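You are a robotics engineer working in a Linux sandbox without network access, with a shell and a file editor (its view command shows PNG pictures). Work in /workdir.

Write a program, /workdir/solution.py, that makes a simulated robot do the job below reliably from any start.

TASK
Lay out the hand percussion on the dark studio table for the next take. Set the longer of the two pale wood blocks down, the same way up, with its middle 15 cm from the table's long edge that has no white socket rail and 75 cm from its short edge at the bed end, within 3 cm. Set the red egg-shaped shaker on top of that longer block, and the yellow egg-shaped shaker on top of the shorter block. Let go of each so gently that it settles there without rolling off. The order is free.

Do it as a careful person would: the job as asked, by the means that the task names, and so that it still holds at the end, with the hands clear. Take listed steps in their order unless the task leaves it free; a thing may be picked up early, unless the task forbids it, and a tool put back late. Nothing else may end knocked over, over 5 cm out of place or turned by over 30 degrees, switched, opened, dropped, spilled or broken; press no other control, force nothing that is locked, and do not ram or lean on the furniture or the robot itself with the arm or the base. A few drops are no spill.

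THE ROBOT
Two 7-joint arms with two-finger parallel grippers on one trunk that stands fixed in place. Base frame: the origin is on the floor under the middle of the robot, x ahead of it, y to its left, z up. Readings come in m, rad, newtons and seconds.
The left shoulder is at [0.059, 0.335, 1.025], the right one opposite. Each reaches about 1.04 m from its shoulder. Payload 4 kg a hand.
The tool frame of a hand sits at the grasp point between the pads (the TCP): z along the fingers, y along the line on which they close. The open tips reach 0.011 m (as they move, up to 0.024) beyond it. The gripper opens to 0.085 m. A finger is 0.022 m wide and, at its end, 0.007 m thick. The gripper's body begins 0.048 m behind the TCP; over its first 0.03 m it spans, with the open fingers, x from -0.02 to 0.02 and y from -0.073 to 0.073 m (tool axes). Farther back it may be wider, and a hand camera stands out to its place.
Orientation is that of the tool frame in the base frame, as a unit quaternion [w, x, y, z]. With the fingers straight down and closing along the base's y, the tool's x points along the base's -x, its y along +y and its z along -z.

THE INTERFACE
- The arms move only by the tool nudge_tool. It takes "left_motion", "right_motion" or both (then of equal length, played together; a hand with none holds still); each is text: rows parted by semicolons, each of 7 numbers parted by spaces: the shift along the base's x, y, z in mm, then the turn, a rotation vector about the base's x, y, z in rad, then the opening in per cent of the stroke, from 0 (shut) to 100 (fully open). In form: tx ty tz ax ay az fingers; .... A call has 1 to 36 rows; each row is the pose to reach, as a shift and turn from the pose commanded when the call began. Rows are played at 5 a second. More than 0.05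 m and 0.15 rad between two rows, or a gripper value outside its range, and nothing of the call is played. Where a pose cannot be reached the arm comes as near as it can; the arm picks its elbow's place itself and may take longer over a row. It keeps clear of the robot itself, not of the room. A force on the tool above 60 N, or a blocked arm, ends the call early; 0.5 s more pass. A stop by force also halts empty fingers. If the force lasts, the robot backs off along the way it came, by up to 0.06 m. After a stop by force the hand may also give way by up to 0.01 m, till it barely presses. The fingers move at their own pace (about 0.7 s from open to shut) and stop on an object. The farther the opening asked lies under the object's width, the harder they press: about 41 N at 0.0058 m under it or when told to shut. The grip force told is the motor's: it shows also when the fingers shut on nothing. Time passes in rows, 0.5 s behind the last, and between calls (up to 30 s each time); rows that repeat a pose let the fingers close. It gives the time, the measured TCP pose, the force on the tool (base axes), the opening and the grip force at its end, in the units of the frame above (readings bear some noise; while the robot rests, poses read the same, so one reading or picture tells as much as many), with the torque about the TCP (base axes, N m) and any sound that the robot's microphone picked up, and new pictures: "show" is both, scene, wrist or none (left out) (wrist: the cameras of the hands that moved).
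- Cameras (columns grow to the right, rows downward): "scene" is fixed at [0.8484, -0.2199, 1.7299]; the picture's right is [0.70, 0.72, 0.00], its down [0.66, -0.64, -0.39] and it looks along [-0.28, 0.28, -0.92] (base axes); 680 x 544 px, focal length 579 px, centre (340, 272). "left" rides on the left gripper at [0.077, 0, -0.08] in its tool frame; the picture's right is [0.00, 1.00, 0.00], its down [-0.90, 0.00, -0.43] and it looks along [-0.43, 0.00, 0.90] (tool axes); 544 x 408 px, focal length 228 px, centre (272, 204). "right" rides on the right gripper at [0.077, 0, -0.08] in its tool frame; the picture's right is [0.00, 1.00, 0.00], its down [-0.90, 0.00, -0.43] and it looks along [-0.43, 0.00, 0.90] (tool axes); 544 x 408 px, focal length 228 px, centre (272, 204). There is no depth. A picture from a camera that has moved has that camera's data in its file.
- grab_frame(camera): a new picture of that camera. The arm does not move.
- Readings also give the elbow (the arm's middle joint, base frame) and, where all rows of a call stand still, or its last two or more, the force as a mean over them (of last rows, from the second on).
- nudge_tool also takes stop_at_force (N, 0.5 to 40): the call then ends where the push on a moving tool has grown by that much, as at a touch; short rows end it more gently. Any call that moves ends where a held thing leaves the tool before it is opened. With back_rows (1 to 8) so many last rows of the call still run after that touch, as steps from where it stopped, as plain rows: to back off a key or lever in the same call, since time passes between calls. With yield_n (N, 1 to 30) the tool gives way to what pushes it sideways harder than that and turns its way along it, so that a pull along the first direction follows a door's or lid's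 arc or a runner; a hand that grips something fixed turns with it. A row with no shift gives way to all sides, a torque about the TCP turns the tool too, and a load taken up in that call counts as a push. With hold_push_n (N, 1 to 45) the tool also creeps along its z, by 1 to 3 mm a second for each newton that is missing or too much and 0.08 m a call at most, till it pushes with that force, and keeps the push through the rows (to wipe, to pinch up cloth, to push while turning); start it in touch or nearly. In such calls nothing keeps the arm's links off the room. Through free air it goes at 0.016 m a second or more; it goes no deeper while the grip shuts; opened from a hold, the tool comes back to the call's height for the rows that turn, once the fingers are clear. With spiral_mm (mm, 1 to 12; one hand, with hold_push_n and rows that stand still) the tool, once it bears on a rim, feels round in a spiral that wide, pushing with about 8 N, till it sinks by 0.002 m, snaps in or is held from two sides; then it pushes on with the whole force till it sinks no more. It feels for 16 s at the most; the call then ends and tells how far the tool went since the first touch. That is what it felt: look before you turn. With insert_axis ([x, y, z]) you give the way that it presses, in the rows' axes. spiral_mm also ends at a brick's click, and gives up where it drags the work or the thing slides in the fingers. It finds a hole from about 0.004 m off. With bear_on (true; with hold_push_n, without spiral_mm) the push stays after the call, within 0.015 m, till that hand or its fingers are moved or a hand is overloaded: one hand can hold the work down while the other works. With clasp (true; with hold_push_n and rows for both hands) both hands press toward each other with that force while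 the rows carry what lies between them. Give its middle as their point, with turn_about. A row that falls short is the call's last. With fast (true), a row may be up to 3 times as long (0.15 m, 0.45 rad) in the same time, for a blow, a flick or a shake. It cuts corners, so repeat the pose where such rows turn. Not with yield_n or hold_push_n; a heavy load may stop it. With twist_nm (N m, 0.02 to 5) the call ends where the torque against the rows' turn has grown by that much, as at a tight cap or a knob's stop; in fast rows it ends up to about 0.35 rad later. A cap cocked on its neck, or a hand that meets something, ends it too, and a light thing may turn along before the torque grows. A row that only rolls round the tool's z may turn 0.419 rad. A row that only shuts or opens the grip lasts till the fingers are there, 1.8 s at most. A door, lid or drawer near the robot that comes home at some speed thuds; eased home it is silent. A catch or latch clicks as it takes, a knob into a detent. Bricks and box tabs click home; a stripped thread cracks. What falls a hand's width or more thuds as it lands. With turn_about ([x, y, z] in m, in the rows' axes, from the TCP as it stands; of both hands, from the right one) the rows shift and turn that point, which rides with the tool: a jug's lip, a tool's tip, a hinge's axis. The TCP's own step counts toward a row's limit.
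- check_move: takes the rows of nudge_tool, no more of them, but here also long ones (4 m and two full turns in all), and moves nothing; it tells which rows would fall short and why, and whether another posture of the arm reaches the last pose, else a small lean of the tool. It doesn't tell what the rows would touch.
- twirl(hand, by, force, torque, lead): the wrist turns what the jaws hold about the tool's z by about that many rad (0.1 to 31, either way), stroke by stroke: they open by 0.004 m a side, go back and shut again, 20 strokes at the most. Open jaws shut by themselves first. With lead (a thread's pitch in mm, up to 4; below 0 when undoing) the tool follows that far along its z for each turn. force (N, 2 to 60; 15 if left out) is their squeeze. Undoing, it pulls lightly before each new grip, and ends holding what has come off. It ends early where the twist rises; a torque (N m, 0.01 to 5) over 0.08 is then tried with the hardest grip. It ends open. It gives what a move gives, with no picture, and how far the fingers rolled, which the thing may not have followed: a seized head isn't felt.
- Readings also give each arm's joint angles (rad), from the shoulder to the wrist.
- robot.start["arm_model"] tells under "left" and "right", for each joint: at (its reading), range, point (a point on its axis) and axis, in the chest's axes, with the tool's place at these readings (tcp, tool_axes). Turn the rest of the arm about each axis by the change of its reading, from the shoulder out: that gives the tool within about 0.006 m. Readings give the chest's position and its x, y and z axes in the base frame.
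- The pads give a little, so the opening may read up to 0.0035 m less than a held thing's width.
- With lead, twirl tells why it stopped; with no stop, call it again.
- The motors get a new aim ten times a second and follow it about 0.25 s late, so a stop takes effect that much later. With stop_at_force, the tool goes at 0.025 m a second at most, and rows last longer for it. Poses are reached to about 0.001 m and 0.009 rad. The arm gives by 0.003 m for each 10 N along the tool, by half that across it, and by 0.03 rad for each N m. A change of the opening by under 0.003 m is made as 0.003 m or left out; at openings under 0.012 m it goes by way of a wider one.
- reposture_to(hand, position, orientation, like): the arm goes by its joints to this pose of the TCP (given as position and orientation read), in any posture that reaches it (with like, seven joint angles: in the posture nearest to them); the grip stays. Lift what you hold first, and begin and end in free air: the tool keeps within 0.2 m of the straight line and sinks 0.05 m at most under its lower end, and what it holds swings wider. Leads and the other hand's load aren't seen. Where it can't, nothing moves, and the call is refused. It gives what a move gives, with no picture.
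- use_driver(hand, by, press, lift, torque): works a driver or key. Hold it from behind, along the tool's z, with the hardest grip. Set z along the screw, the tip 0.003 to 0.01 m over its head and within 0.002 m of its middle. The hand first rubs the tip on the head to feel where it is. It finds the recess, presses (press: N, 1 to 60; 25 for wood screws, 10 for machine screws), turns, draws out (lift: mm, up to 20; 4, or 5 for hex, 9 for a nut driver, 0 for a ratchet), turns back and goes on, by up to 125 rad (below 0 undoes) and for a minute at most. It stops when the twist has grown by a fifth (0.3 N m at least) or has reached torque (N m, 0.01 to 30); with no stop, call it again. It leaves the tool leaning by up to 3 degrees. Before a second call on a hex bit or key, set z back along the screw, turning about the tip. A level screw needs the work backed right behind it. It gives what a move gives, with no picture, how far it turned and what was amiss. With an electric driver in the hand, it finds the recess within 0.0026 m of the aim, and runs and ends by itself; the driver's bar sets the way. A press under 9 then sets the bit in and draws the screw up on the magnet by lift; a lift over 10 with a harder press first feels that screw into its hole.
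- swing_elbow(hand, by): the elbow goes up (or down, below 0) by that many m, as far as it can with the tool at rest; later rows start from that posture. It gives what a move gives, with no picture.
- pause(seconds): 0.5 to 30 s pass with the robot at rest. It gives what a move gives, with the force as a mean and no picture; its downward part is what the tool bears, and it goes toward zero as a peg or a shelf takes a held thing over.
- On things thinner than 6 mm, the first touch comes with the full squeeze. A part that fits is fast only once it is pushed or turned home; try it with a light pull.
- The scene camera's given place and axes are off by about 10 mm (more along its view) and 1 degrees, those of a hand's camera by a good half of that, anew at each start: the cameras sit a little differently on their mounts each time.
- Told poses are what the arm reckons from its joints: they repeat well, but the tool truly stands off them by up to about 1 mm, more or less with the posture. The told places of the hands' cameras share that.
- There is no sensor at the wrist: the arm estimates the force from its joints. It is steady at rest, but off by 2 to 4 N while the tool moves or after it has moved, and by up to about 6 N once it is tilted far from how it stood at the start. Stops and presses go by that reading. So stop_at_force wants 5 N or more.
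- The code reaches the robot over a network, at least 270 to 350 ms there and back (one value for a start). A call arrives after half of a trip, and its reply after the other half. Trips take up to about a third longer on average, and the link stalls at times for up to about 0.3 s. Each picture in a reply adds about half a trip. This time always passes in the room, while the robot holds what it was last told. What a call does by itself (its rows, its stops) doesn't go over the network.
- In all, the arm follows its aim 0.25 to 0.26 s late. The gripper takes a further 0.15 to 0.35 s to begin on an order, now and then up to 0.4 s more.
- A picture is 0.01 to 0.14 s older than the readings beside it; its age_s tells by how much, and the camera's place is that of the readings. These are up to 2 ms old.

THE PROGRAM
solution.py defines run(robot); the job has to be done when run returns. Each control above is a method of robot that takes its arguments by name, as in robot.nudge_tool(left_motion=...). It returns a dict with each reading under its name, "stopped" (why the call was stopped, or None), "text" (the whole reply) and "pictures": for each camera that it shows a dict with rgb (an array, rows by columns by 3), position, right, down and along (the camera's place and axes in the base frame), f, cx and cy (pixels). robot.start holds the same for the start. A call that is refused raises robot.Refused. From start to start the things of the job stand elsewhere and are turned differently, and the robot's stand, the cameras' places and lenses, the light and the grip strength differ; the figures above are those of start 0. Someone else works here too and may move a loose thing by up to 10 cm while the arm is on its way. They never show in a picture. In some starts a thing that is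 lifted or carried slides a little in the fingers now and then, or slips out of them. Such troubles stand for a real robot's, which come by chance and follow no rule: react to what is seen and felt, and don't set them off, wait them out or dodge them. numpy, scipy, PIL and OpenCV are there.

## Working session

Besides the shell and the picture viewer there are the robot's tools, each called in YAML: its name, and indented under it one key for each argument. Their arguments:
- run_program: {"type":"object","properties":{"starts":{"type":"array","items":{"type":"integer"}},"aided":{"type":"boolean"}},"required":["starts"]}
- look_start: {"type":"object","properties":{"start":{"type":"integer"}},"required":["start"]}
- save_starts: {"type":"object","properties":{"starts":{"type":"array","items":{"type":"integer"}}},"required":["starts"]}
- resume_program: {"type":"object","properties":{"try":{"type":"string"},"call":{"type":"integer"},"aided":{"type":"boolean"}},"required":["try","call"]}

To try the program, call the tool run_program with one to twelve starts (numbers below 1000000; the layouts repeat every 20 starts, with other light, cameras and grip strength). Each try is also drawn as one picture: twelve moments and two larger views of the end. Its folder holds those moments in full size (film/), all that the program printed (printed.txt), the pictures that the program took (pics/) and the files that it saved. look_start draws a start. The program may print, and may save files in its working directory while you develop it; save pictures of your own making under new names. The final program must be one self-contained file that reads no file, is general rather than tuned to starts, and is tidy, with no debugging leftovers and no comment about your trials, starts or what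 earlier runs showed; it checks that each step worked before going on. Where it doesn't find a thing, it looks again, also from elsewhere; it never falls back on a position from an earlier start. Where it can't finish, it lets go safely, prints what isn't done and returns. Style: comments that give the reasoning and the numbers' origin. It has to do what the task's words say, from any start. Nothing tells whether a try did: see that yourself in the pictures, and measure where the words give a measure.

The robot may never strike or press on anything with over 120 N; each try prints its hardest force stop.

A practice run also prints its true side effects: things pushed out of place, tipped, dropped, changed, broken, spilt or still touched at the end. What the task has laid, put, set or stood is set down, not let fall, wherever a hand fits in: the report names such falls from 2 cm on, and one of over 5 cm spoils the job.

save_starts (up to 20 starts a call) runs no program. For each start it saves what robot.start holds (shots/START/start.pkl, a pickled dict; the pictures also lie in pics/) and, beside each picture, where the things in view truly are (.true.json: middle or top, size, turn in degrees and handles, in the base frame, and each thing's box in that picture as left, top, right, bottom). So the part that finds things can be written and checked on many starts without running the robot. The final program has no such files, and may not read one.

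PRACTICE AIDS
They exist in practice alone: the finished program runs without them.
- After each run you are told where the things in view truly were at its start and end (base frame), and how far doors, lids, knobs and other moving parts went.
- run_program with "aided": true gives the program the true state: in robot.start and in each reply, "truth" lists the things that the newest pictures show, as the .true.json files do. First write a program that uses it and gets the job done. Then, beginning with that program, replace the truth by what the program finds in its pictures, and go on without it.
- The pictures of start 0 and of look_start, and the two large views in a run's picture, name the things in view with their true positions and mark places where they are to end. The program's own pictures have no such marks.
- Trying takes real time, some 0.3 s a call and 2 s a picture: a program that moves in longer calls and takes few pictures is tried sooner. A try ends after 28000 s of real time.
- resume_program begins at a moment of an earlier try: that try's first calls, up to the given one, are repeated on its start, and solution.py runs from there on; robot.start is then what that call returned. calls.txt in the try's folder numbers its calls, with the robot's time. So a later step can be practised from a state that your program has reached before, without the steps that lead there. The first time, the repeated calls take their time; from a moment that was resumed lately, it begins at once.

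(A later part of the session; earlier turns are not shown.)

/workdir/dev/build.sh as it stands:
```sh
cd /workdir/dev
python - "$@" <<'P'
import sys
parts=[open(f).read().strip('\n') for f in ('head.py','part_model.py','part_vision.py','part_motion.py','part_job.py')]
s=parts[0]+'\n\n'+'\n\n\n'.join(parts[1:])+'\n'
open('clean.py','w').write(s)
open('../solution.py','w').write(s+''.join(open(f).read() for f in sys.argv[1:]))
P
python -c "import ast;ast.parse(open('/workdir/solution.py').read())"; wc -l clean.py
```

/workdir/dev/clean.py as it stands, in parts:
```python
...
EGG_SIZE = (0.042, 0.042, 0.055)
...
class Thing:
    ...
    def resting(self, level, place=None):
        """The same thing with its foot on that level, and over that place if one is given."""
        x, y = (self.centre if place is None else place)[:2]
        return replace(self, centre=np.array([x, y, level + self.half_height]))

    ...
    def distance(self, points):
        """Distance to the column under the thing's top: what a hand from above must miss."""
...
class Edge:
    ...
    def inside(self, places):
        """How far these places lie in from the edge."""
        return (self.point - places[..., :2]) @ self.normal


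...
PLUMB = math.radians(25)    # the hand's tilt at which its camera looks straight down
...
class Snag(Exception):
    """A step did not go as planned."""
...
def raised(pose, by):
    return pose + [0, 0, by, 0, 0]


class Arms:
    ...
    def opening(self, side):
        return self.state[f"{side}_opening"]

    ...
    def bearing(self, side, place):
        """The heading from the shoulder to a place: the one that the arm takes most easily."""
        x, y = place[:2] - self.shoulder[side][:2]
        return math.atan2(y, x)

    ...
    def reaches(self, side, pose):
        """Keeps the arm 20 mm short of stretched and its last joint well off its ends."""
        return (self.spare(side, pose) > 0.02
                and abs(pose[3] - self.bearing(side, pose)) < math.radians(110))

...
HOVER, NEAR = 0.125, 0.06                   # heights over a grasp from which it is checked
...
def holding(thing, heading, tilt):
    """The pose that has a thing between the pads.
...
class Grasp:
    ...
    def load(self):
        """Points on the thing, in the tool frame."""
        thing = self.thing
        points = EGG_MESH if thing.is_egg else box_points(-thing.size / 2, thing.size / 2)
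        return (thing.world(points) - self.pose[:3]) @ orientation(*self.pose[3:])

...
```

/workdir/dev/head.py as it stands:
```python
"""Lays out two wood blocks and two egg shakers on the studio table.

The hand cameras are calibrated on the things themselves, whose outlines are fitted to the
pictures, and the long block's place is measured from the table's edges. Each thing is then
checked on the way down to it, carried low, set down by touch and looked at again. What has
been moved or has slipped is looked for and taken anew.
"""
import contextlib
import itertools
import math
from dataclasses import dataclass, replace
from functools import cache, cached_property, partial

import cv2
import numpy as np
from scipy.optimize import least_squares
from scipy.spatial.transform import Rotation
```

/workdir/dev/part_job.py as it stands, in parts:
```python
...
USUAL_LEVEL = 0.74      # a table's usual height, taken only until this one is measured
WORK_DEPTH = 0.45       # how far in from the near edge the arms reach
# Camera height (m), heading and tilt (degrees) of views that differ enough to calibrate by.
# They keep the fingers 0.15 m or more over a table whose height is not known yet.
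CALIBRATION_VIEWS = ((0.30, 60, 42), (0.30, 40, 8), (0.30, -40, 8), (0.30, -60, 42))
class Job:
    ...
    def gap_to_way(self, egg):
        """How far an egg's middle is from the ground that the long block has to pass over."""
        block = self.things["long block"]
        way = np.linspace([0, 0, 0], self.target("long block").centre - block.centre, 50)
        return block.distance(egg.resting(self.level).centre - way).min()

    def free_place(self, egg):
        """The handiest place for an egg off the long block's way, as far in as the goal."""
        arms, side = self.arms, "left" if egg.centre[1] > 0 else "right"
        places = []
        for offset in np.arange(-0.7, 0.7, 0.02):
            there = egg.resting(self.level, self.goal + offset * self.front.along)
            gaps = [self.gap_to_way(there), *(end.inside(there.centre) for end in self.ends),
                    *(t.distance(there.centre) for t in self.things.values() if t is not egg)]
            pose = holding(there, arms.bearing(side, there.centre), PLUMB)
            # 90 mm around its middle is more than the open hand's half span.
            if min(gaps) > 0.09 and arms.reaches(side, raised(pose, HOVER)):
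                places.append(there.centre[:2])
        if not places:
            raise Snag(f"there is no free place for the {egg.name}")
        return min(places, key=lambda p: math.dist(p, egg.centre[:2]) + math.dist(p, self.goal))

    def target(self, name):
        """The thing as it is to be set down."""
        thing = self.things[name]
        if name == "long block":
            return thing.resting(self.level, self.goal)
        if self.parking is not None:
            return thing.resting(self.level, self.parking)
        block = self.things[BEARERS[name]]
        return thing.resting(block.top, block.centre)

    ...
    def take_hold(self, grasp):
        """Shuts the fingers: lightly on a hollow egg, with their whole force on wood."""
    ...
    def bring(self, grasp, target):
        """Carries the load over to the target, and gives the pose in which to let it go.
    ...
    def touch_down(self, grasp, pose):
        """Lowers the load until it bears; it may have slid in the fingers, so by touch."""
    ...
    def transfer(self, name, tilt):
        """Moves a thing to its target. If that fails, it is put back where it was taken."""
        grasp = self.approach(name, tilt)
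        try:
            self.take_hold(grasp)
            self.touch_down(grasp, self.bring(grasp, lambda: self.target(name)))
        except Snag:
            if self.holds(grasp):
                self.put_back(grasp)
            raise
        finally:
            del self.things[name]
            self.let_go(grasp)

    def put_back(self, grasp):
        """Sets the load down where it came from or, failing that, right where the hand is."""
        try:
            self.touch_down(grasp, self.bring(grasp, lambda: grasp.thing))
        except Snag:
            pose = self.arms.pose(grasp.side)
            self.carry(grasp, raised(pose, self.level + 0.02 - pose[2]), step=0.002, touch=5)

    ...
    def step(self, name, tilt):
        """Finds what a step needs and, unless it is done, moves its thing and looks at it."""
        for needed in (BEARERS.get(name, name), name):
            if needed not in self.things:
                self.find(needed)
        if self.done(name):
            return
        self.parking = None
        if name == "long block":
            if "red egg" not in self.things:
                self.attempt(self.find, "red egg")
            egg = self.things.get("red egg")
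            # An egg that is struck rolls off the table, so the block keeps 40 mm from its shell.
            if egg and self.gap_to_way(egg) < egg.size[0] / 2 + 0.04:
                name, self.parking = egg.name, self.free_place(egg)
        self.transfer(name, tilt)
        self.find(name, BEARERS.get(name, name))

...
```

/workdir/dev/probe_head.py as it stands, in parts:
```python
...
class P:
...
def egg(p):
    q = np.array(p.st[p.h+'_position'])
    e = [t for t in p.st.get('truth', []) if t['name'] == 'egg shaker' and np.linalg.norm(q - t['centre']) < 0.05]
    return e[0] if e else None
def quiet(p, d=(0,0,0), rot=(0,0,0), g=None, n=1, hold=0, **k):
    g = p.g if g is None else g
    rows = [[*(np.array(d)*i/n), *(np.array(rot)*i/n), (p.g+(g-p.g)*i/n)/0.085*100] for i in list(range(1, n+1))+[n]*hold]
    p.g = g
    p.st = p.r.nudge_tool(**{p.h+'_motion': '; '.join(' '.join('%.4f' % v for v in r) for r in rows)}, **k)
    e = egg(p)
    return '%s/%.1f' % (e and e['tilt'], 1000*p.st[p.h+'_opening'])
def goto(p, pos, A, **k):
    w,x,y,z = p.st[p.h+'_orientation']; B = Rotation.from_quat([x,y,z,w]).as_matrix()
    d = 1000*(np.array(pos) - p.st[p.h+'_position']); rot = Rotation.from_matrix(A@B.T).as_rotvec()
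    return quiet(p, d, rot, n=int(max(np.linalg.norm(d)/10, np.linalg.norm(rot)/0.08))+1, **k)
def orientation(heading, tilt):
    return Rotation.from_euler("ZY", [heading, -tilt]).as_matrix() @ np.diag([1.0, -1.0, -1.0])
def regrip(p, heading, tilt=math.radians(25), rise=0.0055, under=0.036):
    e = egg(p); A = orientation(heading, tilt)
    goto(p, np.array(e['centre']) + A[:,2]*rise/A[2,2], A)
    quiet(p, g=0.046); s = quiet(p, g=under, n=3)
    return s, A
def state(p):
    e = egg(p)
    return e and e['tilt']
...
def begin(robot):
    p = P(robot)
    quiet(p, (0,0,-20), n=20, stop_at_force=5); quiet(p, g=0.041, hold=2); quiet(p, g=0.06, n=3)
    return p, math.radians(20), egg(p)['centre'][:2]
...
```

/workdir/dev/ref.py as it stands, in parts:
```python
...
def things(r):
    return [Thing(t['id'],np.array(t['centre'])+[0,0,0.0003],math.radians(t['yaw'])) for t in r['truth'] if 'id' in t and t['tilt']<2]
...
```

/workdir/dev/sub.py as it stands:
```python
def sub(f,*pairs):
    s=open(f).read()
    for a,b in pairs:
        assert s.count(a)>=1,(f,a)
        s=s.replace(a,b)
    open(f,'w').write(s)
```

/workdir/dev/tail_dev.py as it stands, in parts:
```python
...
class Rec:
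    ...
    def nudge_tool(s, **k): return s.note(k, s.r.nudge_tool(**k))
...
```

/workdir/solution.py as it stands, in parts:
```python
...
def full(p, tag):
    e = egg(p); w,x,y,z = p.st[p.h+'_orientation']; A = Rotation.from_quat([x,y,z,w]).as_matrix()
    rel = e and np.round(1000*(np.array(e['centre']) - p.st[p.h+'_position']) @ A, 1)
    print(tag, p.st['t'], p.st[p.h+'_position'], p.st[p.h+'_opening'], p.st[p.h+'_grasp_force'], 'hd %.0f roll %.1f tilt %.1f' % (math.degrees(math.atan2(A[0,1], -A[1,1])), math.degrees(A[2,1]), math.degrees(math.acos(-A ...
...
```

resume_program:
  try: "053_start457"
  call: 32
  aided: true

```text
start 457: the program ran to its end; ended at 108 s after 6 calls; force stops 0; side effects: egg shaker  is still touched; picture: runs/055_start457/film.png
truly, at the start (base frame, m): wood block middle [0.685, -0.492, 0.746], turned 20.0 degrees; studio table front top [0.73, 0.01, 0.725], turned 0.0 degrees; egg shaker middle [0.713, -0.11, 0.752], turned 12.0 degrees; egg shaker middle [0.62, 0.042, 0.752], turned -90.0 degrees; wood block middle [0.76, 0.205, 0.746], turned -82.0 degrees; egg shaker middle [0.67, 0.13, 0.752], turned 0.0 degrees; rechargeable battery middle [0.897, -0.429, 0.735], turned -90.0 degrees
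truly, at the end (base frame, m): wood block middle [0.686, -0.507, 0.746], turned 12.0 degrees; studio table front top [0.73, 0.01, 0.725], turned 0.0 degrees; egg shaker middle [0.748, -0.597, 0.792], turned 2.0 degrees; egg shaker middle [0.76, 0.205, 0.795], turned -91.0 degrees; wood block middle [0.76, 0.205, 0.746], turned -82.0 degrees; practice pad power button middle [0.903, -0.653, 0.75], slid to -0.0 (shut 0.0, open 0.003); nine volt battery middle [0.925, -0.495, 0.737], turned 0.0 degrees; tuning fork middle [0.948, -0.575, 0.728], turned 0.0 degrees; practice pad middle [0.95, -0.675, 0.739], turned -90.0 degrees; rechargeable battery middle [0.897, -0.429, 0.735], turned -90.0 degrees; parts tray middle [0.925, -0.46, 0.734], turned -90.0 degrees; rechargeable battery middle [0.925, -0.429, 0.735], turned -90.0 degrees; alkaline battery middle [0.953, -0.429, 0.735], turned -90.0 degrees; purple instrument cable plug middle [0.941, -0.335, 0.731], turned -91.0 degrees; egg shaker middle [0.67, 0.13, 0.752], turned 0.0 degrees; battery tester middle [1.06, -0.46, 0.741], turned -90.0 degrees
truly, parts that move: drum machine step eight button slides from 0 (shut) to 3 (open) mm: -0 at the start, -0 to -0 on the way, -0 at the end; drum machine step seven button slides from 0 (shut) to 3 (open) mm: -0 at the start, -0 to -0 on the way, -0 at the end; drum machine step one button slides from 0 (shut) to 3 (open) mm: -0 at the start, -0 to -0 on the way, -0 at the end; drum machine step two button slides from 0 (shut) to 3 (open) mm: -0 at the start, -0 to -0 on the way, -0 at the end; drum machine step three button slides from 0 (shut) to 3 (open) mm: -0 at the start, -0 to -0 on the way, -0 at the end; drum machine step four button slides from 0 (shut)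 to 3 (open) mm: -0 at the start, -0 to -0 on the way, -0 at the end; drum machine step five button slides from 0 (shut) to 3 (open) mm: -0 at the start, -0 to -0 on the way, -0 at the end; drum machine step six button slides from 0 (shut) to 3 (open) mm: -0 at the start, -0 to -0 on the way, -0 at the end
start 96.3 [0.7097, -0.1085, 0.7596] [0.5, 0.2, 2.4] 0.068 0.1  [([0.713, -0.11, 0.752], 0, 12.0)]
at 96.3 [0.7097, -0.1085, 0.7596] 0.068 0.1 hd 20 roll -0.4 tilt 24.8 (0, 12.0, [0.713, -0.11, 0.752]) [-0.8  2.6  8. ]
near 97.9 [0.7097, -0.1085, 0.76] 0.0465 0.0 hd 20 roll -0.4 tilt 25.3 (0, 12.0, [0.713, -0.109, 0.752]) [-0.8  1.7  8.5]
shut 99.7 [0.7096, -0.1085, 0.7601] 0.0412 19.2 hd 20 roll -0.4 tilt 25.3 (0, 12.0, [0.712, -0.107, 0.753]) [-0.5 -0.5  7.6]
lift 101.1 [0.7091, -0.1088, 0.8] 0.0412 19.0 hd 20 roll -0.5 tilt 25.0 (0, 12.0, [0.712, -0.107, 0.792]) [-0.3 -0.6  8.7]
carry 103.4 [0.7215, -0.2718, 0.7999] 0.0412 19.1 hd 20 roll -0.1 tilt 25.1 (0, 11.0, [0.724, -0.27, 0.792]) [-0.7 -0.8  8.4]
carry 105.6 [0.7337, -0.4343, 0.8004] 0.0403 17.0 hd 20 roll -0.3 tilt 25.2 (1, 6.0, [0.736, -0.433, 0.793]) [-0.8 -0.4  7.8]
carry 107.8 [0.7452, -0.598, 0.7992] 0.04 15.8 hd 20 roll -0.3 tilt 25.2 (9, 3.0, [0.748, -0.597, 0.793]) [0.1 0.1 6.9]
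```

```bash
cd /workdir/dev; cat probe_head.py - > ../solution.py <<'E'
def run(robot):
    p, hd, home = begin(robot)
    quiet(p, g=0.085); quiet(p, (0,0,70), n=5)
    hd = math.radians(70); A = orientation(hd, math.radians(45)); u = np.array([math.cos(hd), math.sin(hd), 0])
    c = np.array([0.836, 0.224, 0.754])
    goto(p, c - 0.048*u + (0,0,0.11), A); goto(p, c - 0.048*u, A)
    quiet(p, g=0.064); quiet(p, g=0.05, n=6)
    def rep():
        q = np.array(p.st['left_position'])
        e = min((t for t in p.st['truth'] if t['name'] == 'egg shaker'), key=lambda t: math.dist(t['centre'], q))
        b = min((t for t in p.st['truth'] if t['name'] == 'wood block'), key=lambda t: math.dist(t['centre'], q))
        print('b%s e%s d%.0f' % (b.get('tilt'), e['tilt'], 1000*math.dist(e['centre'], b['centre'])), end=' | ')
        return e['tilt'] < b.get('tilt', 0) + 10
    rep(); quiet(p, (0,0,6), n=12, show='wrist'); rep()
    ax = Rotation.from_euler('Z', hd).apply((0,1,0))
    for i in range(22):
        quiet(p, (0,0,0.3), -ax*math.radians(1), n=3, hold=2)
        if not rep(): break
E
```

```text
(no output)
```

resume_program:
  try: "020_start405"
  call: 20
  aided: true

```text
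start 405: the program ran to its end; ended at 129 s after 32 calls; force stops 0; side effects: none; picture: runs/056_start405/film.png
truly, at the start (base frame, m): wood block middle [0.761, -0.389, 0.746], turned 20.0 degrees; studio table front top [0.78, 0.01, 0.725], turned 0.0 degrees; egg shaker middle [0.898, -0.141, 0.752], turned -70.0 degrees; egg shaker middle [0.671, 0.222, 0.752], turned 47.0 degrees; wood block middle [0.836, 0.224, 0.746], turned 70.0 degrees; egg shaker middle [0.72, 0.13, 0.752], turned 0.0 degrees
truly, at the end (base frame, m): wood block middle [0.761, -0.389, 0.746], turned 20.0 degrees; studio table front top [0.78, 0.01, 0.725], turned 0.0 degrees; egg shaker middle [0.898, -0.141, 0.752], turned -70.0 degrees; egg shaker middle [0.837, 0.225, 0.795], turned 45.0 degrees; wood block middle [0.836, 0.224, 0.746], turned 70.0 degrees; egg shaker middle [0.72, 0.13, 0.752], turned 0.0 degrees; red patch cable plug middle [0.979, 0.184, 0.729], turned 90.0 degrees; red patch cable plug middle [0.979, 0.236, 0.729], turned -91.0 degrees; yellow patch cable plug middle [0.979, 0.127, 0.729], turned 91.0 degrees; yellow patch cable plug middle [0.979, 0.043, 0.729], turned -106.0 degrees; pencil middle [1.024, 0.298, 0.728], turned 2.0 degrees; cassette middle [0.965, 0.39, 0.731], turned -86.0 degrees; blue patch cable plug middle [0.979, -0.01, 0.729], turned -91.0 degrees; yellow patch cable middle [1.063, 0.096, 0.727]; red patch cable middle [1.079, 0.219, 0.727]; blue patch cable plug middle [0.979, -0.07, 0.729], turned -97.0 degrees
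start 60.5 [0.8337, 0.2237, 0.8096] [0.6, 0.5, -0.2] 0.0393 20.6  [([0.837, 0.225, 0.803], 1, 45.0)]
b0 e0 d49 | b0 e0 d49 | b0 e0 d49 | b0 e0 d49 | b0 e0 d49 | b0 e0 d49 | b0 e0 d49 | b0 e0 d49 | b0 e0 d49 | b0 e0 d49 | b0 e0 d49 | b0 e0 d49 | b0 e0 d49 | b0 e0 d49 | b0 e0 d49 | b0 e0 d49 | b0 e0 d49 | b0 e0 d49 | b0 e0 d49 | b0 e0 d49 | b0 e0 d49 | b0 e0 d49 | b0 e0 d49 | b0 e0 d49 |
```

```bash
cd /workdir/dev; python - <<'E'
s = open('../solution.py').read()
s = s.replace("    rep(); quiet(p, (0,0,6), n=12, show='wrist'); rep()", "    full(p, 'shut'); quiet(p, (0,0,6), n=12, show='wrist'); full(p, 'up'); print(p.st['text'][:200])\n    if p.st['left_opening'] < 0.055: return")
s = s.replace("    quiet(p, g=0.064); quiet", "    full(p, 'down'); print(p.st['stopped'])\n    quiet(p, g=0.064); quiet")
s = s.replace("        if not rep(): break", "        if not rep(): break\n    full(p, 'end')")
open('../solution.py','w').write(s)
E
```

```text
(no output)
```

resume_program:
  try: "020_start405"
  call: 20
  aided: true

```text
start 405: the program ran to its end; ended at 83 s after 10 calls; force stops 0; side effects: none; picture: runs/057_start405/film.png
truly, at the start (base frame, m): wood block middle [0.761, -0.389, 0.746], turned 20.0 degrees; studio table front top [0.78, 0.01, 0.725], turned 0.0 degrees; egg shaker middle [0.898, -0.141, 0.752], turned -70.0 degrees; egg shaker middle [0.671, 0.222, 0.752], turned 47.0 degrees; wood block middle [0.836, 0.224, 0.746], turned 70.0 degrees; egg shaker middle [0.72, 0.13, 0.752], turned 0.0 degrees
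truly, at the end (base frame, m): wood block middle [0.761, -0.389, 0.746], turned 20.0 degrees; studio table front top [0.78, 0.01, 0.725], turned 0.0 degrees; egg shaker middle [0.898, -0.141, 0.752], turned -70.0 degrees; egg shaker middle [0.836, 0.224, 0.795], turned 45.0 degrees; wood block middle [0.836, 0.224, 0.746], turned 70.0 degrees; egg shaker middle [0.72, 0.13, 0.752], turned 0.0 degrees; red patch cable plug middle [0.979, 0.184, 0.729], turned 90.0 degrees; red patch cable plug middle [0.979, 0.236, 0.729], turned -91.0 degrees; yellow patch cable plug middle [0.979, 0.127, 0.729], turned 91.0 degrees; yellow patch cable plug middle [0.979, 0.043, 0.729], turned -106.0 degrees; pencil middle [1.024, 0.298, 0.728], turned 2.0 degrees; cassette middle [0.965, 0.39, 0.731], turned -86.0 degrees; blue patch cable plug middle [0.979, -0.01, 0.729], turned -91.0 degrees; yellow patch cable middle [1.063, 0.096, 0.727]; red patch cable middle [1.079, 0.219, 0.727]; blue patch cable plug middle [0.979, -0.07, 0.729], turned -97.0 degrees
start 60.5 [0.8337, 0.2237, 0.8096] [0.6, 0.5, -0.2] 0.0393 20.6  [([0.837, 0.225, 0.803], 1, 45.0)]
down 75.7 [0.8192, 0.1886, 0.846] 0.0853 0.1 hd 60 roll -1.1 tilt 41.5 None None
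None
shut 79.4 [0.8192, 0.1887, 0.8462] 0.0504 0.0 hd 60 roll -1.1 tilt 41.5 None None
up 82.6 [0.8193, 0.1895, 0.8528] 0.0504 0.1 hd 60 roll -1.1 tilt 41.5 None None
t: 82.6
left_position: [0.8193, 0.1895, 0.8528]
left_orientation: [-0.184, 0.813, 0.462, 0.303]
left_ft_force: [0.6, 2.9, -3.1]
left_wrist_torque: [0.13, -0.02, -0.22]
left_opening: 0.0504
left_grasp_
```

```bash
cd /workdir/dev; cat probe_head.py - > ../solution.py <<'E'
def run(robot):
    p = P(robot, h='right', grip=0.085)
    hd = math.radians(20); A = orientation(hd, math.radians(35)); u = np.array([math.cos(hd), math.sin(hd), 0])
    c = np.array([0.699, 0.018, 0.754])
    goto(p, (c - 0.06*u + (0,0,0.2) + p.st['right_position'])/2, A)
    goto(p, c - 0.06*u + (0,0,0.15), A); goto(p, c - 0.06*u, A, show='wrist')
    quiet(p, g=0.064); quiet(p, g=0.05, n=6)
    full(p, 'shut')
    if p.st['right_opening'] < 0.055: return
    def rep():
        q = np.array(p.st['right_position'])
        e = min((t for t in p.st['truth'] if t['name'] == 'egg shaker'), key=lambda t: math.dist(t['centre'], q))
        b = min((t for t in p.st['truth'] if t['name'] == 'wood block'), key=lambda t: math.dist(t['centre'], q))
        print('b%s e%s d%.0f' % (b.get('tilt'), e['tilt'], 1000*math.dist(e['centre'], b['centre'])), end=' | ')
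        return abs(e['tilt'] - b.get('tilt', 0)) < 10 and math.dist(e['centre'], b['centre']) < 0.055
    rep(); quiet(p, (0,0,6), n=12); rep()
    ax = Rotation.from_euler('Z', hd).apply((0,1,0))
    for i in range(22):
        quiet(p, (0,0,0.4), -ax*math.radians(1), n=3, hold=2)
        if not rep(): break
E
```

```text
(no output)
```

resume_program:
  try: "053_start456"
  call: 85
  aided: true

```text
start 456: the program ran to its end; ended at 225 s after 7 calls; force stops 0; side effects: wood block  is still touched; picture: runs/058_start456/film.png
truly, at the start (base frame, m): wood block middle [0.637, -0.301, 0.746], turned 20.0 degrees; studio table front top [0.68, 0.01, 0.725], turned 0.0 degrees; egg shaker middle [0.657, -0.187, 0.752], turned -55.0 degrees; egg shaker middle [0.772, 0.408, 0.752], turned -146.0 degrees; wood block middle [0.646, 0.418, 0.746], turned 53.0 degrees; egg shaker middle [0.62, 0.13, 0.752], turned 0.0 degrees
truly, at the end (base frame, m): wood block middle [0.699, 0.018, 0.754], turned 20.0 degrees; studio table front top [0.68, 0.01, 0.725], turned 0.0 degrees; egg shaker middle [0.661, -0.008, 0.793], turned -37.0 degrees; egg shaker middle [0.646, 0.419, 0.795], turned -147.0 degrees; wood block middle [0.646, 0.418, 0.746], turned 53.0 degrees; egg shaker middle [0.62, 0.13, 0.752], turned 0.0 degrees; blue patch cable plug middle [0.879, -0.01, 0.729], turned -91.0 degrees; yellow patch cable plug middle [0.879, 0.043, 0.729], turned -106.0 degrees; blue patch cable plug middle [0.879, -0.07, 0.729], turned -97.0 degrees; yellow patch cable plug middle [0.879, 0.127, 0.729], turned 91.0 degrees; green patch cable plug middle [0.879, -0.143, 0.729], turned -92.0 degrees; green patch cable plug middle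 [0.879, -0.187, 0.729], turned -91.0 degrees; red patch cable plug middle [0.879, 0.184, 0.729], turned 90.0 degrees; blue patch cable middle [0.971, -0.052, 0.727]; red patch cable plug middle [0.879, 0.236, 0.729], turned -91.0 degrees; yellow patch cable middle [0.963, 0.096, 0.727]
truly, parts that move: drum machine step eight button slides from 0 (shut) to 3 (open) mm: -0 at the start, -0 to -0 on the way, -0 at the end; drum machine step seven button slides from 0 (shut) to 3 (open) mm: -0 at the start, -0 to -0 on the way, -0 at the end; drum machine step six button slides from 0 (shut) to 3 (open) mm: -0 at the start, -0 to -0 on the way, -0 at the end; drum machine fill button slides from 0 (shut) to 3 (open) mm: -0 at the start, -0 to -0 on the way, -0 at the end; drum machine step five button slides from 0 (shut) to 3 (open) mm: -0 at the start, -0 to -0 on the way, -0 at the end; drum machine clear button slides from 0 (shut) to 3 (open) mm: -0 at the start, -0 to -0 on the way, -0 at the end; drum machine step four button slides from 0 (shut) to 3 (open) mm: -0 at the start, -0 to -0 on the way, -0 at the end; drum machine play button slides from 0 (shut) to 3 (open) mm: -0 at the start, -0 to -0 on the way, -0 at the end
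start 202.6 [0.6405, -0.3347, 1.0154] [-0.7, 0.6, -2.2] 0.0684 0.1  []
shut 219.4 [0.642, -0.0029, 0.7548] 0.06 29.3 hd 20 roll 0.3 tilt 35.0 None None
b0 e0 d49 | b0 e0 d49 | b1 e82 d58 |
```

```bash
cd /workdir/dev; cat >> probe_head.py <<'E'

def upright(p, hd):
    """search with the truth for the hand's turn that brings the held egg upright"""
    t = state(p)
    if t <= 1: return ''
    R = Rotation.from_euler('Z', hd); best = None
    for a in (0, 180, 90, 270, 45, 135, 225, 315):
        rot = R.apply((math.cos(math.radians(a)), math.sin(math.radians(a)), 0))*math.radians(t)
        quiet(p, rot=rot); s = state(p)
        if s <= 1: return 'fix%d>%d' % (a, s)
        quiet(p, rot=-rot)
    return 'nofix'
def creep(p, hd, home, n=8, under=0.036, tilt=25, rise=0.0055):
    s, A = regrip(p, hd, math.radians(tilt), rise, under)
    w0 = p.st[p.h+'_opening']; d = 1000*(np.array(home) - egg(p)['centre'][:2])
    quiet(p, (*d,12), n=2); seq = []
    for i in range(n):
        quiet(p, hold=4); seq.append(state(p))
    w1 = p.st[p.h+'_opening']; fix = upright(p, hd)
    quiet(p, (0,0,-22), n=22, stop_at_force=5)
    quiet(p, g=p.st[p.h+'_opening'] + 0.001, hold=10); quiet(p, g=0.068, n=3)
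    print('%.1f>%.1f' % (1000*w0, 1000*w1), ''.join(map(str, seq)), fix, end=' | ')
    return egg(p) and egg(p)['tilt'] <= 2
E
cat probe_head.py - > ../solution.py <<'E'
def run(robot):
    p = P(robot, h='right', grip=0.068); rng = np.random.default_rng(2)
    for i in range(40):
        if not creep(p, math.radians(rng.uniform(-5, 45)), (0.713, -0.11), n=10): return print('LOST')
E
```

```text
(no output)
```

resume_program:
  try: "053_start457"
  call: 32
  aided: true

```text
start 457: the program ran to its end; ended at 1019 s after 476 calls; force stops 0; side effects: none; picture: runs/059_start457/film.png
truly, at the start (base frame, m): wood block middle [0.685, -0.492, 0.746], turned 20.0 degrees; studio table front top [0.73, 0.01, 0.725], turned 0.0 degrees; egg shaker middle [0.713, -0.11, 0.752], turned 12.0 degrees; egg shaker middle [0.62, 0.042, 0.752], turned -90.0 degrees; wood block middle [0.76, 0.205, 0.746], turned -82.0 degrees; egg shaker middle [0.67, 0.13, 0.752], turned 0.0 degrees; rechargeable battery middle [0.897, -0.429, 0.735], turned -90.0 degrees
truly, at the end (base frame, m): wood block middle [0.685, -0.492, 0.746], turned 20.0 degrees; studio table front top [0.73, 0.01, 0.725], turned 0.0 degrees; egg shaker middle [0.75, -0.09, 0.746], turned -71.0 degrees; egg shaker middle [0.76, 0.205, 0.795], turned -91.0 degrees; wood block middle [0.76, 0.205, 0.746], turned -82.0 degrees; green patch cable plug middle [0.929, -0.143, 0.729], turned -92.0 degrees; blue patch cable plug middle [0.929, -0.07, 0.729], turned -97.0 degrees; green patch cable plug middle [0.929, -0.187, 0.729], turned -91.0 degrees; blue patch cable plug middle [0.929, -0.01, 0.729], turned -91.0 degrees; egg shaker middle [0.67, 0.13, 0.752],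 turned 0.0 degrees; yellow patch cable plug middle [0.929, 0.043, 0.729], turned -106.0 degrees; purple instrument cable plug middle [0.941, -0.265, 0.731], turned 91.0 degrees; blue patch cable middle [1.021, -0.052, 0.727]; purple instrument cable plug middle [0.941, -0.335, 0.731], turned -91.0 degrees; yellow patch cable plug middle [0.929, 0.127, 0.729], turned 91.0 degrees; green patch cable middle [1.031, -0.18, 0.727]
start 96.3 [0.7097, -0.1085, 0.7596] [0.5, 0.2, 2.4] 0.068 0.1  [([0.713, -0.11, 0.752], 0, 12.0)]
41.7>41.7 0000000000  | 41.7>41.7 0000000000  | 38.9>38.9 0000000000  | 40.3>40.3 1111111111  | 41.2>40.9 0000000000  | 39.5>39.5 0000000000  | 41.2>41.2 0000000000  | 40.0>40.0 0000000000  | 41.7>41.7 0000000000  | 40.3>40.3 0000000000  | 40.9>40.9 0000000000  | 41.7>41.2 0000000000  | 41.7>41.7 0000000000  | 39.5>39.2 0000000000  | 41.2>41.2 0000000000  | 38.9>38.9 0000000000  | 41.7>41.7 0000000000  | 38.4>38.4 0000000000  | 41.2>41.2 0000000000  | 41.7>41.7 0000000000  | 41.7>41.7 1111111111  | 40.3>40.3 0000000000  | 40.9>40.9 0000000000  | 40.0>40.0 0000000000  | 41.7>41.7 0000000000  | 41.2>41.2 0000000000  | 40.9>40.9 0000000000  | 38.9>38.9 0000000000  | LOST
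```

```bash
cd /workdir/dev; bash build.sh >/dev/null; cat > t_shift.py <<'E'
import pickle, glob, cv2, numpy as np, math, sys
from scipy.spatial.transform import Rotation
def centre(rgb, name):
    R,G,B = cv2.split(cv2.GaussianBlur(rgb.astype(np.float32),(0,0),0.7))
    m = (np.minimum(R,G)-B)/(R+G+B+20) if name=='y' else (R-np.maximum(G,B))/(R+G+B+20)
    m = cv2.resize(m[200:370, 212:332], None, fx=4, fy=4, interpolation=cv2.INTER_CUBIC)
    lvl = np.percentile(m[200:480,160:320], 70)
    k = (m > 0.62*lvl).astype(np.uint8)
    k = cv2.morphologyEx(k, cv2.MORPH_OPEN, np.ones((25,25),np.uint8))
    c = max(cv2.findContours(k, cv2.RETR_EXTERNAL, cv2.CHAIN_APPROX_NONE)[0], key=cv2.contourArea)
    (x,y),(a,b),_ = cv2.fitEllipse(c)
    return np.array([x/4+212, y/4+200, a/4, b/4])
if __name__ == '__main__':
  for d in sorted(glob.glob('../runs/051_*')):
    log = pickle.load(open(d+'/log.pkl','rb')); out = []; n = 0
    for i,(tag,k,r) in enumerate(log):
        if 'ease' in tag and 'ease' not in log[i-1][0]:
            side = 'left' if 'left_motion' in k else 'right'; name = 'y' if n == 0 else 'r'; n += 1
            js = [j for j in range(i) if side in log[j][2]['pictures']]
            g, c = js[-2], js[-1]
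            P = [centre(cv2.imdecode(log[j][2]['pictures'][side]['png'],1), name) for j in (g, c, i+2)]
            def ax(j):
                w,x,y,z = log[j][2][side+'_orientation']; A = Rotation.from_quat([x,y,z,w]).as_matrix()
                return math.degrees(math.acos(-A[2,2])), math.degrees(A[2,1])
            dq = 1000*(np.array(log[i+2][2][side+'_position']) - log[i-1][2][side+'_position'])
            out.append('%s grip(%.1f,%.1f) settle(%.1f,%.1f) dtilt %.1f droll %.1f w%.1f' % (name, *(P[1]-P[0])[:2], *(P[2]-P[1])[:2], ax(i-1)[0]-ax(g+2)[0], ax(i-1)[1]-ax(g+2)[1], 1000*log[i-1][2][side+'_opening']))
    print(d[-3:], *out, sep=' | ')
E
python t_shift.py
```

```text
420 | y grip(5.4,1.1) settle(0.5,-0.5) dtilt -0.1 droll 0.1 w41.7 | r grip(1.7,-1.2) settle(-0.4,-0.4) dtilt 0.0 droll 0.4 w41.3 | r grip(2.2,1.7) settle(-0.3,0.6) dtilt -0.0 droll -0.0 w41.3
421 | y grip(-4.1,0.8) settle(-0.9,-0.6) dtilt 0.1 droll -0.4 w41.7 | r grip(1.4,0.0) settle(-0.3,-0.3) dtilt 0.1 droll -0.2 w40.8 | r grip(0.5,-0.3) settle(1.1,2.6) dtilt -0.1 droll 0.5 w41.1
422 | y grip(-0.3,0.8) settle(0.0,-0.8) dtilt 0.1 droll 0.1 w41.7 | r grip(-3.8,0.3) settle(0.2,-0.8) dtilt -0.5 droll 0.2 w41.7 | r grip(-2.3,-0.9) settle(0.1,1.6) dtilt 0.1 droll -0.3 w41.7
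423 | y grip(-0.7,0.7) settle(-0.1,-0.1) dtilt -0.0 droll -0.1 w40.0 | r grip(-1.3,-0.5) settle(0.8,-1.1) dtilt 0.1 droll -0.7 w41.4 | r grip(0.6,0.8) settle(-0.4,-0.8) dtilt 0.1 droll 0.0 w41.1
424 | y grip(0.5,0.1) settle(-0.2,-0.1) dtilt 0.1 droll -0.0 w41.2 | r grip(0.1,-0.1) settle(1.0,-0.4) dtilt -0.1 droll 0.6 w41.6 | r grip(-4.5,-0.3) settle(0.4,-2.8) dtilt 0.8 droll -0.5 w40.7 | r grip(3.0,1.2) settle(1.2,-0.1) dtilt 0.0 droll 0.4 w41.6
425 | y grip(-3.1,-1.1) settle(1.0,0.0) dtilt 0.1 droll 0.0 w39.2 | r grip(-1.4,-0.7) settle(0.0,0.0) dtilt 0.2 droll -0.2 w40.9 | r grip(-6.4,-0.3) settle(1.0,-1.1) dtilt 0.6 droll 0.2 w40.3
426 | y grip(1.7,-0.1) settle(0.0,0.9) dtilt 0.4 droll 0.3 w41.3 | r grip(1.9,-0.4) settle(-0.4,0.1) dtilt -0.3 droll 0.2 w40.6 | r grip(1.0,-1.6) settle(-1.0,0.2) dtilt -0.1 droll 0.1 w39.7 | r grip(1.1,1.5) settle(0.5,1.1) dtilt -0.4 droll 0.1 w39.0
427 | y grip(2.3,0.3) settle(-0.1,-0.4) dtilt 0.0 droll -0.2 w40.8 | r grip(4.3,-1.9) settle(-0.2,0.2) dtilt 0.0 droll -0.1 w41.6 | r grip(3.3,0.1) settle(0.6,-0.5) dtilt 0.1 droll 0.4 w41.2
428 | y grip(-0.1,0.7) settle(0.4,-0.4) dtilt 0.0 droll -0.1 w41.7 | r grip(-1.0,-0.5) settle(0.4,-0.2) dtilt -0.3 droll 0.6 w40.0 | r grip(-4.4,0.5) settle(0.7,-0.9) dtilt -0.1 droll 0.3 w41.2
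429 | y grip(1.6,0.6) settle(0.0,0.5) dtilt 0.1 droll 0.1 w41.6 | r grip(-1.2,-0.6) settle(-0.5,-0.2) dtilt 0.5 droll -0.1 w41.6 | r grip(-1.1,-0.0) settle(0.7,0.5) dtilt 0.0 droll 0.1 w40.3
430 | y grip(2.0,1.0) settle(-0.6,-0.5) dtilt 0.3 droll 0.1 w40.1 | r grip(-1.5,0.1) settle(1.1,1.2) dtilt -0.0 droll 0.2 w41.3
431 | y grip(1.0,0.6) settle(-0.3,-1.0) dtilt -0.0 droll -0.2 w40.0 | r grip(-0.7,-0.6) settle(-1.1,0.8) dtilt -0.2 droll -0.4 w41.2 | r grip(-2.7,0.3) settle(1.1,0.7) dtilt 0.1 droll -0.2 w41.2
```

```bash
cd /workdir/dev; cat >> probe_head.py <<'E'

def glide(p, d, step, smooth):
    d = np.array(d, float); L = np.linalg.norm(d)
    n = math.ceil(L/step*(1.57 if smooth else 1)); t = np.arange(1, n+1)/n
    s = (1 - np.cos(np.pi*t))/2 if smooth else t
    done = 0
    for part in np.array_split(s, math.ceil(n/36)):
        rows = [[*(d*(v-done)), 0, 0, 0, p.g/0.085*100] for v in part]; done = part[-1]
        p.st = p.r.nudge_tool(**{p.h+'_motion': '; '.join(' '.join('%.4f' % v for v in r) for r in rows)})
def ride(p, home, step, smooth, under=0.036):
    e = egg(p)
    hd = math.radians(20 + (e['yaw'] + 16 - 20 + 22.5) % 45 - 22.5)
    s, A = regrip(p, hd, under=under)
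    w0 = p.st[p.h+'_opening']; y0 = egg(p)['yaw']; d = 1000*(np.array(home) - egg(p)['centre'][:2])
    glide(p, (*d,80), min(step, 15), smooth); glide(p, (0,-400,0), step, smooth)
    if not egg(p): return False
    t1 = state(p); glide(p, (0,400,0), step, smooth); glide(p, (0,0,-70), min(step, 15), smooth)
    if not egg(p): return False
    w1 = p.st[p.h+'_opening']; y1 = egg(p)['yaw']; t2 = state(p); fix = upright(p, hd)
    quiet(p, (0,0,-22), n=22, stop_at_force=5); t3 = state(p)
    quiet(p, g=p.st[p.h+'_opening'] + 0.001, hold=10); quiet(p, g=0.068, n=3)
    print('%d%s %.1f>%.1f y%d t%s%s%s' % (step, 's'*smooth, 1000*w0, 1000*w1, y1-y0, t1, t2, t3), fix, end='| ')
    return egg(p) and egg(p)['tilt'] <= 2
E
cat probe_head.py - > ../solution.py <<'E'
def run(robot):
    p = P(robot, h='right', grip=0.068)
    for i in range(7):
        for step, smooth in ((25, 0), (12, 0), (25, 1), (45, 0)):
            if not ride(p, (0.713, -0.11), step, smooth): return print('LOST')
E
```

```text
(no output)
```

resume_program:
  try: "053_start457"
  call: 32
  aided: true

```text
start 457: the program ran to its end; ended at 492 s after 158 calls; force stops 0; side effects: none; picture: runs/060_start457/film.png
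truly, at the start (base frame, m): wood block middle [0.685, -0.492, 0.746], turned 20.0 degrees; studio table front top [0.73, 0.01, 0.725], turned 0.0 degrees; egg shaker middle [0.713, -0.11, 0.752], turned 12.0 degrees; egg shaker middle [0.62, 0.042, 0.752], turned -90.0 degrees; wood block middle [0.76, 0.205, 0.746], turned -82.0 degrees; egg shaker middle [0.67, 0.13, 0.752], turned 0.0 degrees; rechargeable battery middle [0.897, -0.429, 0.735], turned -90.0 degrees
truly, at the end (base frame, m): wood block middle [0.685, -0.492, 0.746], turned 20.0 degrees; studio table front top [0.73, 0.01, 0.725], turned 0.0 degrees; egg shaker middle [0.749, -0.082, 0.746], turned -95.0 degrees; egg shaker middle [0.76, 0.205, 0.795], turned -91.0 degrees; wood block middle [0.76, 0.205, 0.746], turned -82.0 degrees; green patch cable plug middle [0.929, -0.143, 0.729], turned -92.0 degrees; blue patch cable plug middle [0.929, -0.07, 0.729], turned -97.0 degrees; green patch cable plug middle [0.929, -0.187, 0.729], turned -91.0 degrees; blue patch cable plug middle [0.929, -0.01, 0.729], turned -91.0 degrees; egg shaker middle [0.67, 0.13, 0.752], turned 0.0 degrees; yellow patch cable plug middle [0.929, 0.043, 0.729], turned -106.0 degrees; purple instrument cable plug middle [0.941, -0.265, 0.731], turned 91.0 degrees; blue patch cable middle [1.021, -0.052, 0.727]; purple instrument cable plug middle [0.941, -0.335, 0.731], turned -91.0 degrees; yellow patch cable plug middle [0.929, 0.127, 0.729], turned 91.0 degrees; green patch cable middle [1.031, -0.18, 0.727]
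start 96.3 [0.7097, -0.1085, 0.7596] [0.5, 0.2, 2.4] 0.068 0.1  [([0.713, -0.11, 0.752], 0, 12.0)]
25 40.0>40.0 y-1 t000 | 12 40.0>38.9 y-4 t150 fix0>0| 25s 40.0>38.9 y-5 t141 fix0>1| 45 40.0>40.0 y0 t000 | 25 40.0>38.9 y-6 t000 | 12 40.0>40.0 y0 t000 | 25s 40.0>40.0 y0 t000 | 45 40.0>38.4 y-6 t671 fix45>1| 25 40.0>38.4 y-6 t050 fix0>0| 12 40.0>38.9 y-6 t000 | 25s 40.0>39.2 y-5 t000 | 45 40.0>38.9 y-4 t000 | 25 40.0>38.4 y-5 t367 nofix| LOST
```

```bash
cd /workdir/dev; bash build.sh >/dev/null; python - <<'E'
import pickle, glob, cv2, numpy as np, math
from t_shift import centre
rows = []
for d in sorted(glob.glob('../runs/051_*')):
    log = pickle.load(open(d+'/log.pkl','rb')); n = 0
    for i,(tag,k,r) in enumerate(log):
        if 'ease' in tag and 'ease' not in log[i-1][0]:
            side = 'left' if 'left_motion' in k else 'right'; name = 'y' if n == 0 else 'r'; n += 1
            js = [j for j in range(i) if side in log[j][2]['pictures']]
            g, c = js[-2], js[-1]
            h = max(j for j in range(g, i) if 'take_hold' in log[j][0])
            P = [centre(cv2.imdecode(log[j][2]['pictures'][side]['png'],1), name) for j in (c, i+2)]
            ws = [1000*log[j][2][side+'_opening'] for j in range(h, i)]
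            L = math.dist(log[h][2][side+'_position'][:2], log[i][2][side+'_position'][:2])
            rows.append((round(ws[0]-ws[-1],1), d[-3:]+name, '%.2fm' % L, '%.1f' % ws[0], ' '.join('%.1f' % (ws[0]-w) for w in ws[1:]) if ws[0]-ws[-1] > 0.1 else '', 'settle %.1f %.1f' % tuple((P[1]-P[0])[:2])))
for r in sorted(rows): print(*r)
E
```

```text
0.0 420r 0.24m 41.3  settle -0.4 -0.4
0.0 420r 0.42m 41.3  settle -0.3 0.6
0.0 420y 0.25m 41.7  settle 0.5 -0.5
0.0 421r 0.31m 40.8  settle -0.3 -0.3
0.0 421r 0.52m 41.1  settle 1.1 2.6
0.0 421y 0.14m 41.7  settle -0.9 -0.6
0.0 422r 0.25m 41.7  settle 0.2 -0.8
0.0 422r 0.40m 41.7  settle 0.1 1.6
0.0 422y 0.20m 41.7  settle 0.0 -0.8
0.0 423r 0.25m 41.4  settle 0.8 -1.1
0.0 423r 0.38m 41.1  settle -0.4 -0.8
0.0 424r 0.06m 40.7  settle 0.4 -2.8
0.0 424r 0.26m 41.6  settle 1.0 -0.4
0.0 424r 0.52m 41.6  settle 1.2 -0.1
0.0 424y 0.12m 41.2  settle -0.2 -0.1
0.0 425r 0.39m 40.9  settle 0.0 0.0
0.0 425r 0.54m 40.3  settle 1.0 -1.1
0.0 425y 0.16m 39.2  settle 1.0 0.0
0.0 426r 0.04m 39.7  settle -1.0 0.2
0.0 426y 0.19m 41.3  settle 0.0 0.9
0.0 427r 0.23m 41.6  settle -0.2 0.2
0.0 427r 0.52m 41.2  settle 0.6 -0.5
0.0 427y 0.12m 40.8  settle -0.1 -0.4
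0.0 428r 0.33m 40.0  settle 0.4 -0.2
0.0 428r 0.54m 41.2  settle 0.7 -0.9
0.0 428y 0.16m 41.7  settle 0.4 -0.4
0.0 429r 0.24m 41.6  settle -0.5 -0.2
0.0 429r 0.42m 40.3  settle 0.7 0.5
0.0 429y 0.12m 41.6  settle 0.0 0.5
0.0 430r 0.22m 41.3  settle 1.1 1.2
0.0 430y 0.33m 40.1  settle -0.6 -0.5
0.0 431r 0.26m 41.2  settle -1.1 0.8
0.0 431r 0.44m 41.2  settle 1.1 0.7
0.0 431y 0.18m 40.0  settle -0.3 -1.0
0.3 423y 0.24m 40.3 0.0 0.0 0.0 0.0 0.3 settle -0.1 -0.1
1.0 426r 0.25m 41.6 0.0 0.0 0.0 1.0 1.0 settle -0.4 0.1
2.3 426r 0.42m 41.3 0.0 2.3 2.3 2.3 2.3 settle 0.5 1.1
```

```bash
cd /workdir/dev; python - <<'E'
from sub import sub
s = open('part_job.py').read()
a = s.index('    def free_place(self, egg):'); b = s.index('    def target(self, name):')
s = s[:a] + '''    def room_around(self, egg):
        """How far an egg's middle is from the other things and from the table's ends."""
        return min(*(end.inside(egg.centre) for end in self.ends), math.inf,
                   *(t.distance(egg.centre) for t in self.things.values() if t.name != egg.name))

    def open_places(self, egg, side):
        """The egg at each open place that this hand reaches, as far in as the goal."""
        for offset in np.arange(-0.7, 0.7, 0.02):
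            there = egg.resting(self.level, self.goal + offset * self.front.along)
            pose = holding(there, self.arms.bearing(side, there.centre), PLUMB)
            if self.room_around(there) > HAND_ROOM and self.arms.reaches(side, raised(pose, HOVER)):
                yield there

    def parking_place(self, egg):
        """The handiest open place for an egg off the long block's way."""
        places = [there.centre[:2]
                  for there in self.open_places(egg, "left" if egg.centre[1] > 0 else "right")
                  if self.gap_to_way(there) > HAND_ROOM]
        if not places:
            raise Snag(f"there is no free place for the {egg.name}")
        return min(places, key=lambda p: math.dist(p, egg.centre[:2]) + math.dist(p, self.goal))

''' + s[b:]
open('part_job.py','w').write(s)
sub('part_job.py',
('egg.name, self.free_place(egg)', 'egg.name, self.parking_place(egg)'),
('''WORK_DEPTH = 0.45       # how far in from the near edge the arms reach
''','''WORK_DEPTH = 0.45       # how far in from the near edge the arms reach
HAND_ROOM = 0.09        # the open hand's half span of 73 mm, and some to spare
'''),
('''            self.take_hold(grasp)
            self.touch_down(grasp, self.bring(grasp, lambda: self.target(name)))
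''','''            self.take_hold(grasp)
            width = self.arms.opening(grasp.side)
            self.touch_down(grasp, self.bring(grasp, lambda: self.target(name)))
            # The opening reads steady in a sound grip; a step in it means that the load has slid.
            slid = abs(self.arms.opening(grasp.side) - width) > 0.00015
            if slid and grasp.thing.is_round and self.parking is None:
                print(f"the {name} has slid in the fingers and is set down beside its block")
                self.set_aside(grasp)
'''),
('''    def put_back(self, grasp):
''','''    def set_aside(self, grasp):
        """Takes an egg that may be askew to open table, from where it can be taken anew.

        If it falls over there, no harm is done; on a block it would roll off.
        """
        hand = self.arms.pose(grasp.side)[:3]
        # Falling over, it rocks on toward its tip and sweeps up to twice its length.
        there = min(self.open_places(grasp.thing, grasp.side), default=grasp.thing,
                    key=lambda egg: (max(2 * EGG_SIZE[2] - self.room_around(egg), 0),
                                     math.dist(egg.centre, hand)))
        self.touch_down(grasp, self.bring(grasp, lambda: there))

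    def put_back(self, grasp):
'''))
sub('part_job.py', ('''        return min(*(end.inside(egg.centre) for end in self.ends), math.inf,
                   *(t.distance(egg.centre) for t in self.things.values() if t.name != egg.name))
''','''        return min([end.inside(egg.centre) for end in self.ends]
                   + [t.distance(egg.centre) for t in self.things.values() if t.name != egg.name])
'''))
E
cat > tail_force.py <<'E'


# ======== development: pretend that each egg slides once on its way to a block
_touch, _seen = Job.touch_down, set()
def _touch_down(self, grasp, pose):
    _touch(self, grasp, pose)
    if grasp.thing.is_round and self.parking is None and grasp.thing.name not in _seen:
        _seen.add(grasp.thing.name); self.arms.state[grasp.side + '_opening'] -= 0.0003
Job.touch_down = _touch_down
_aside = Job.set_aside
def _set_aside(self, grasp):
    _aside(self, grasp); print('  aside at', np.round(self.arms.pose(grasp.side), 2))
Job.set_aside = _set_aside
E
bash build.sh tail_force.py tail_dev.py; awk 'length>100' clean.py; grep -n "free_place" clean.py
```

```text
1347 clean.py
```

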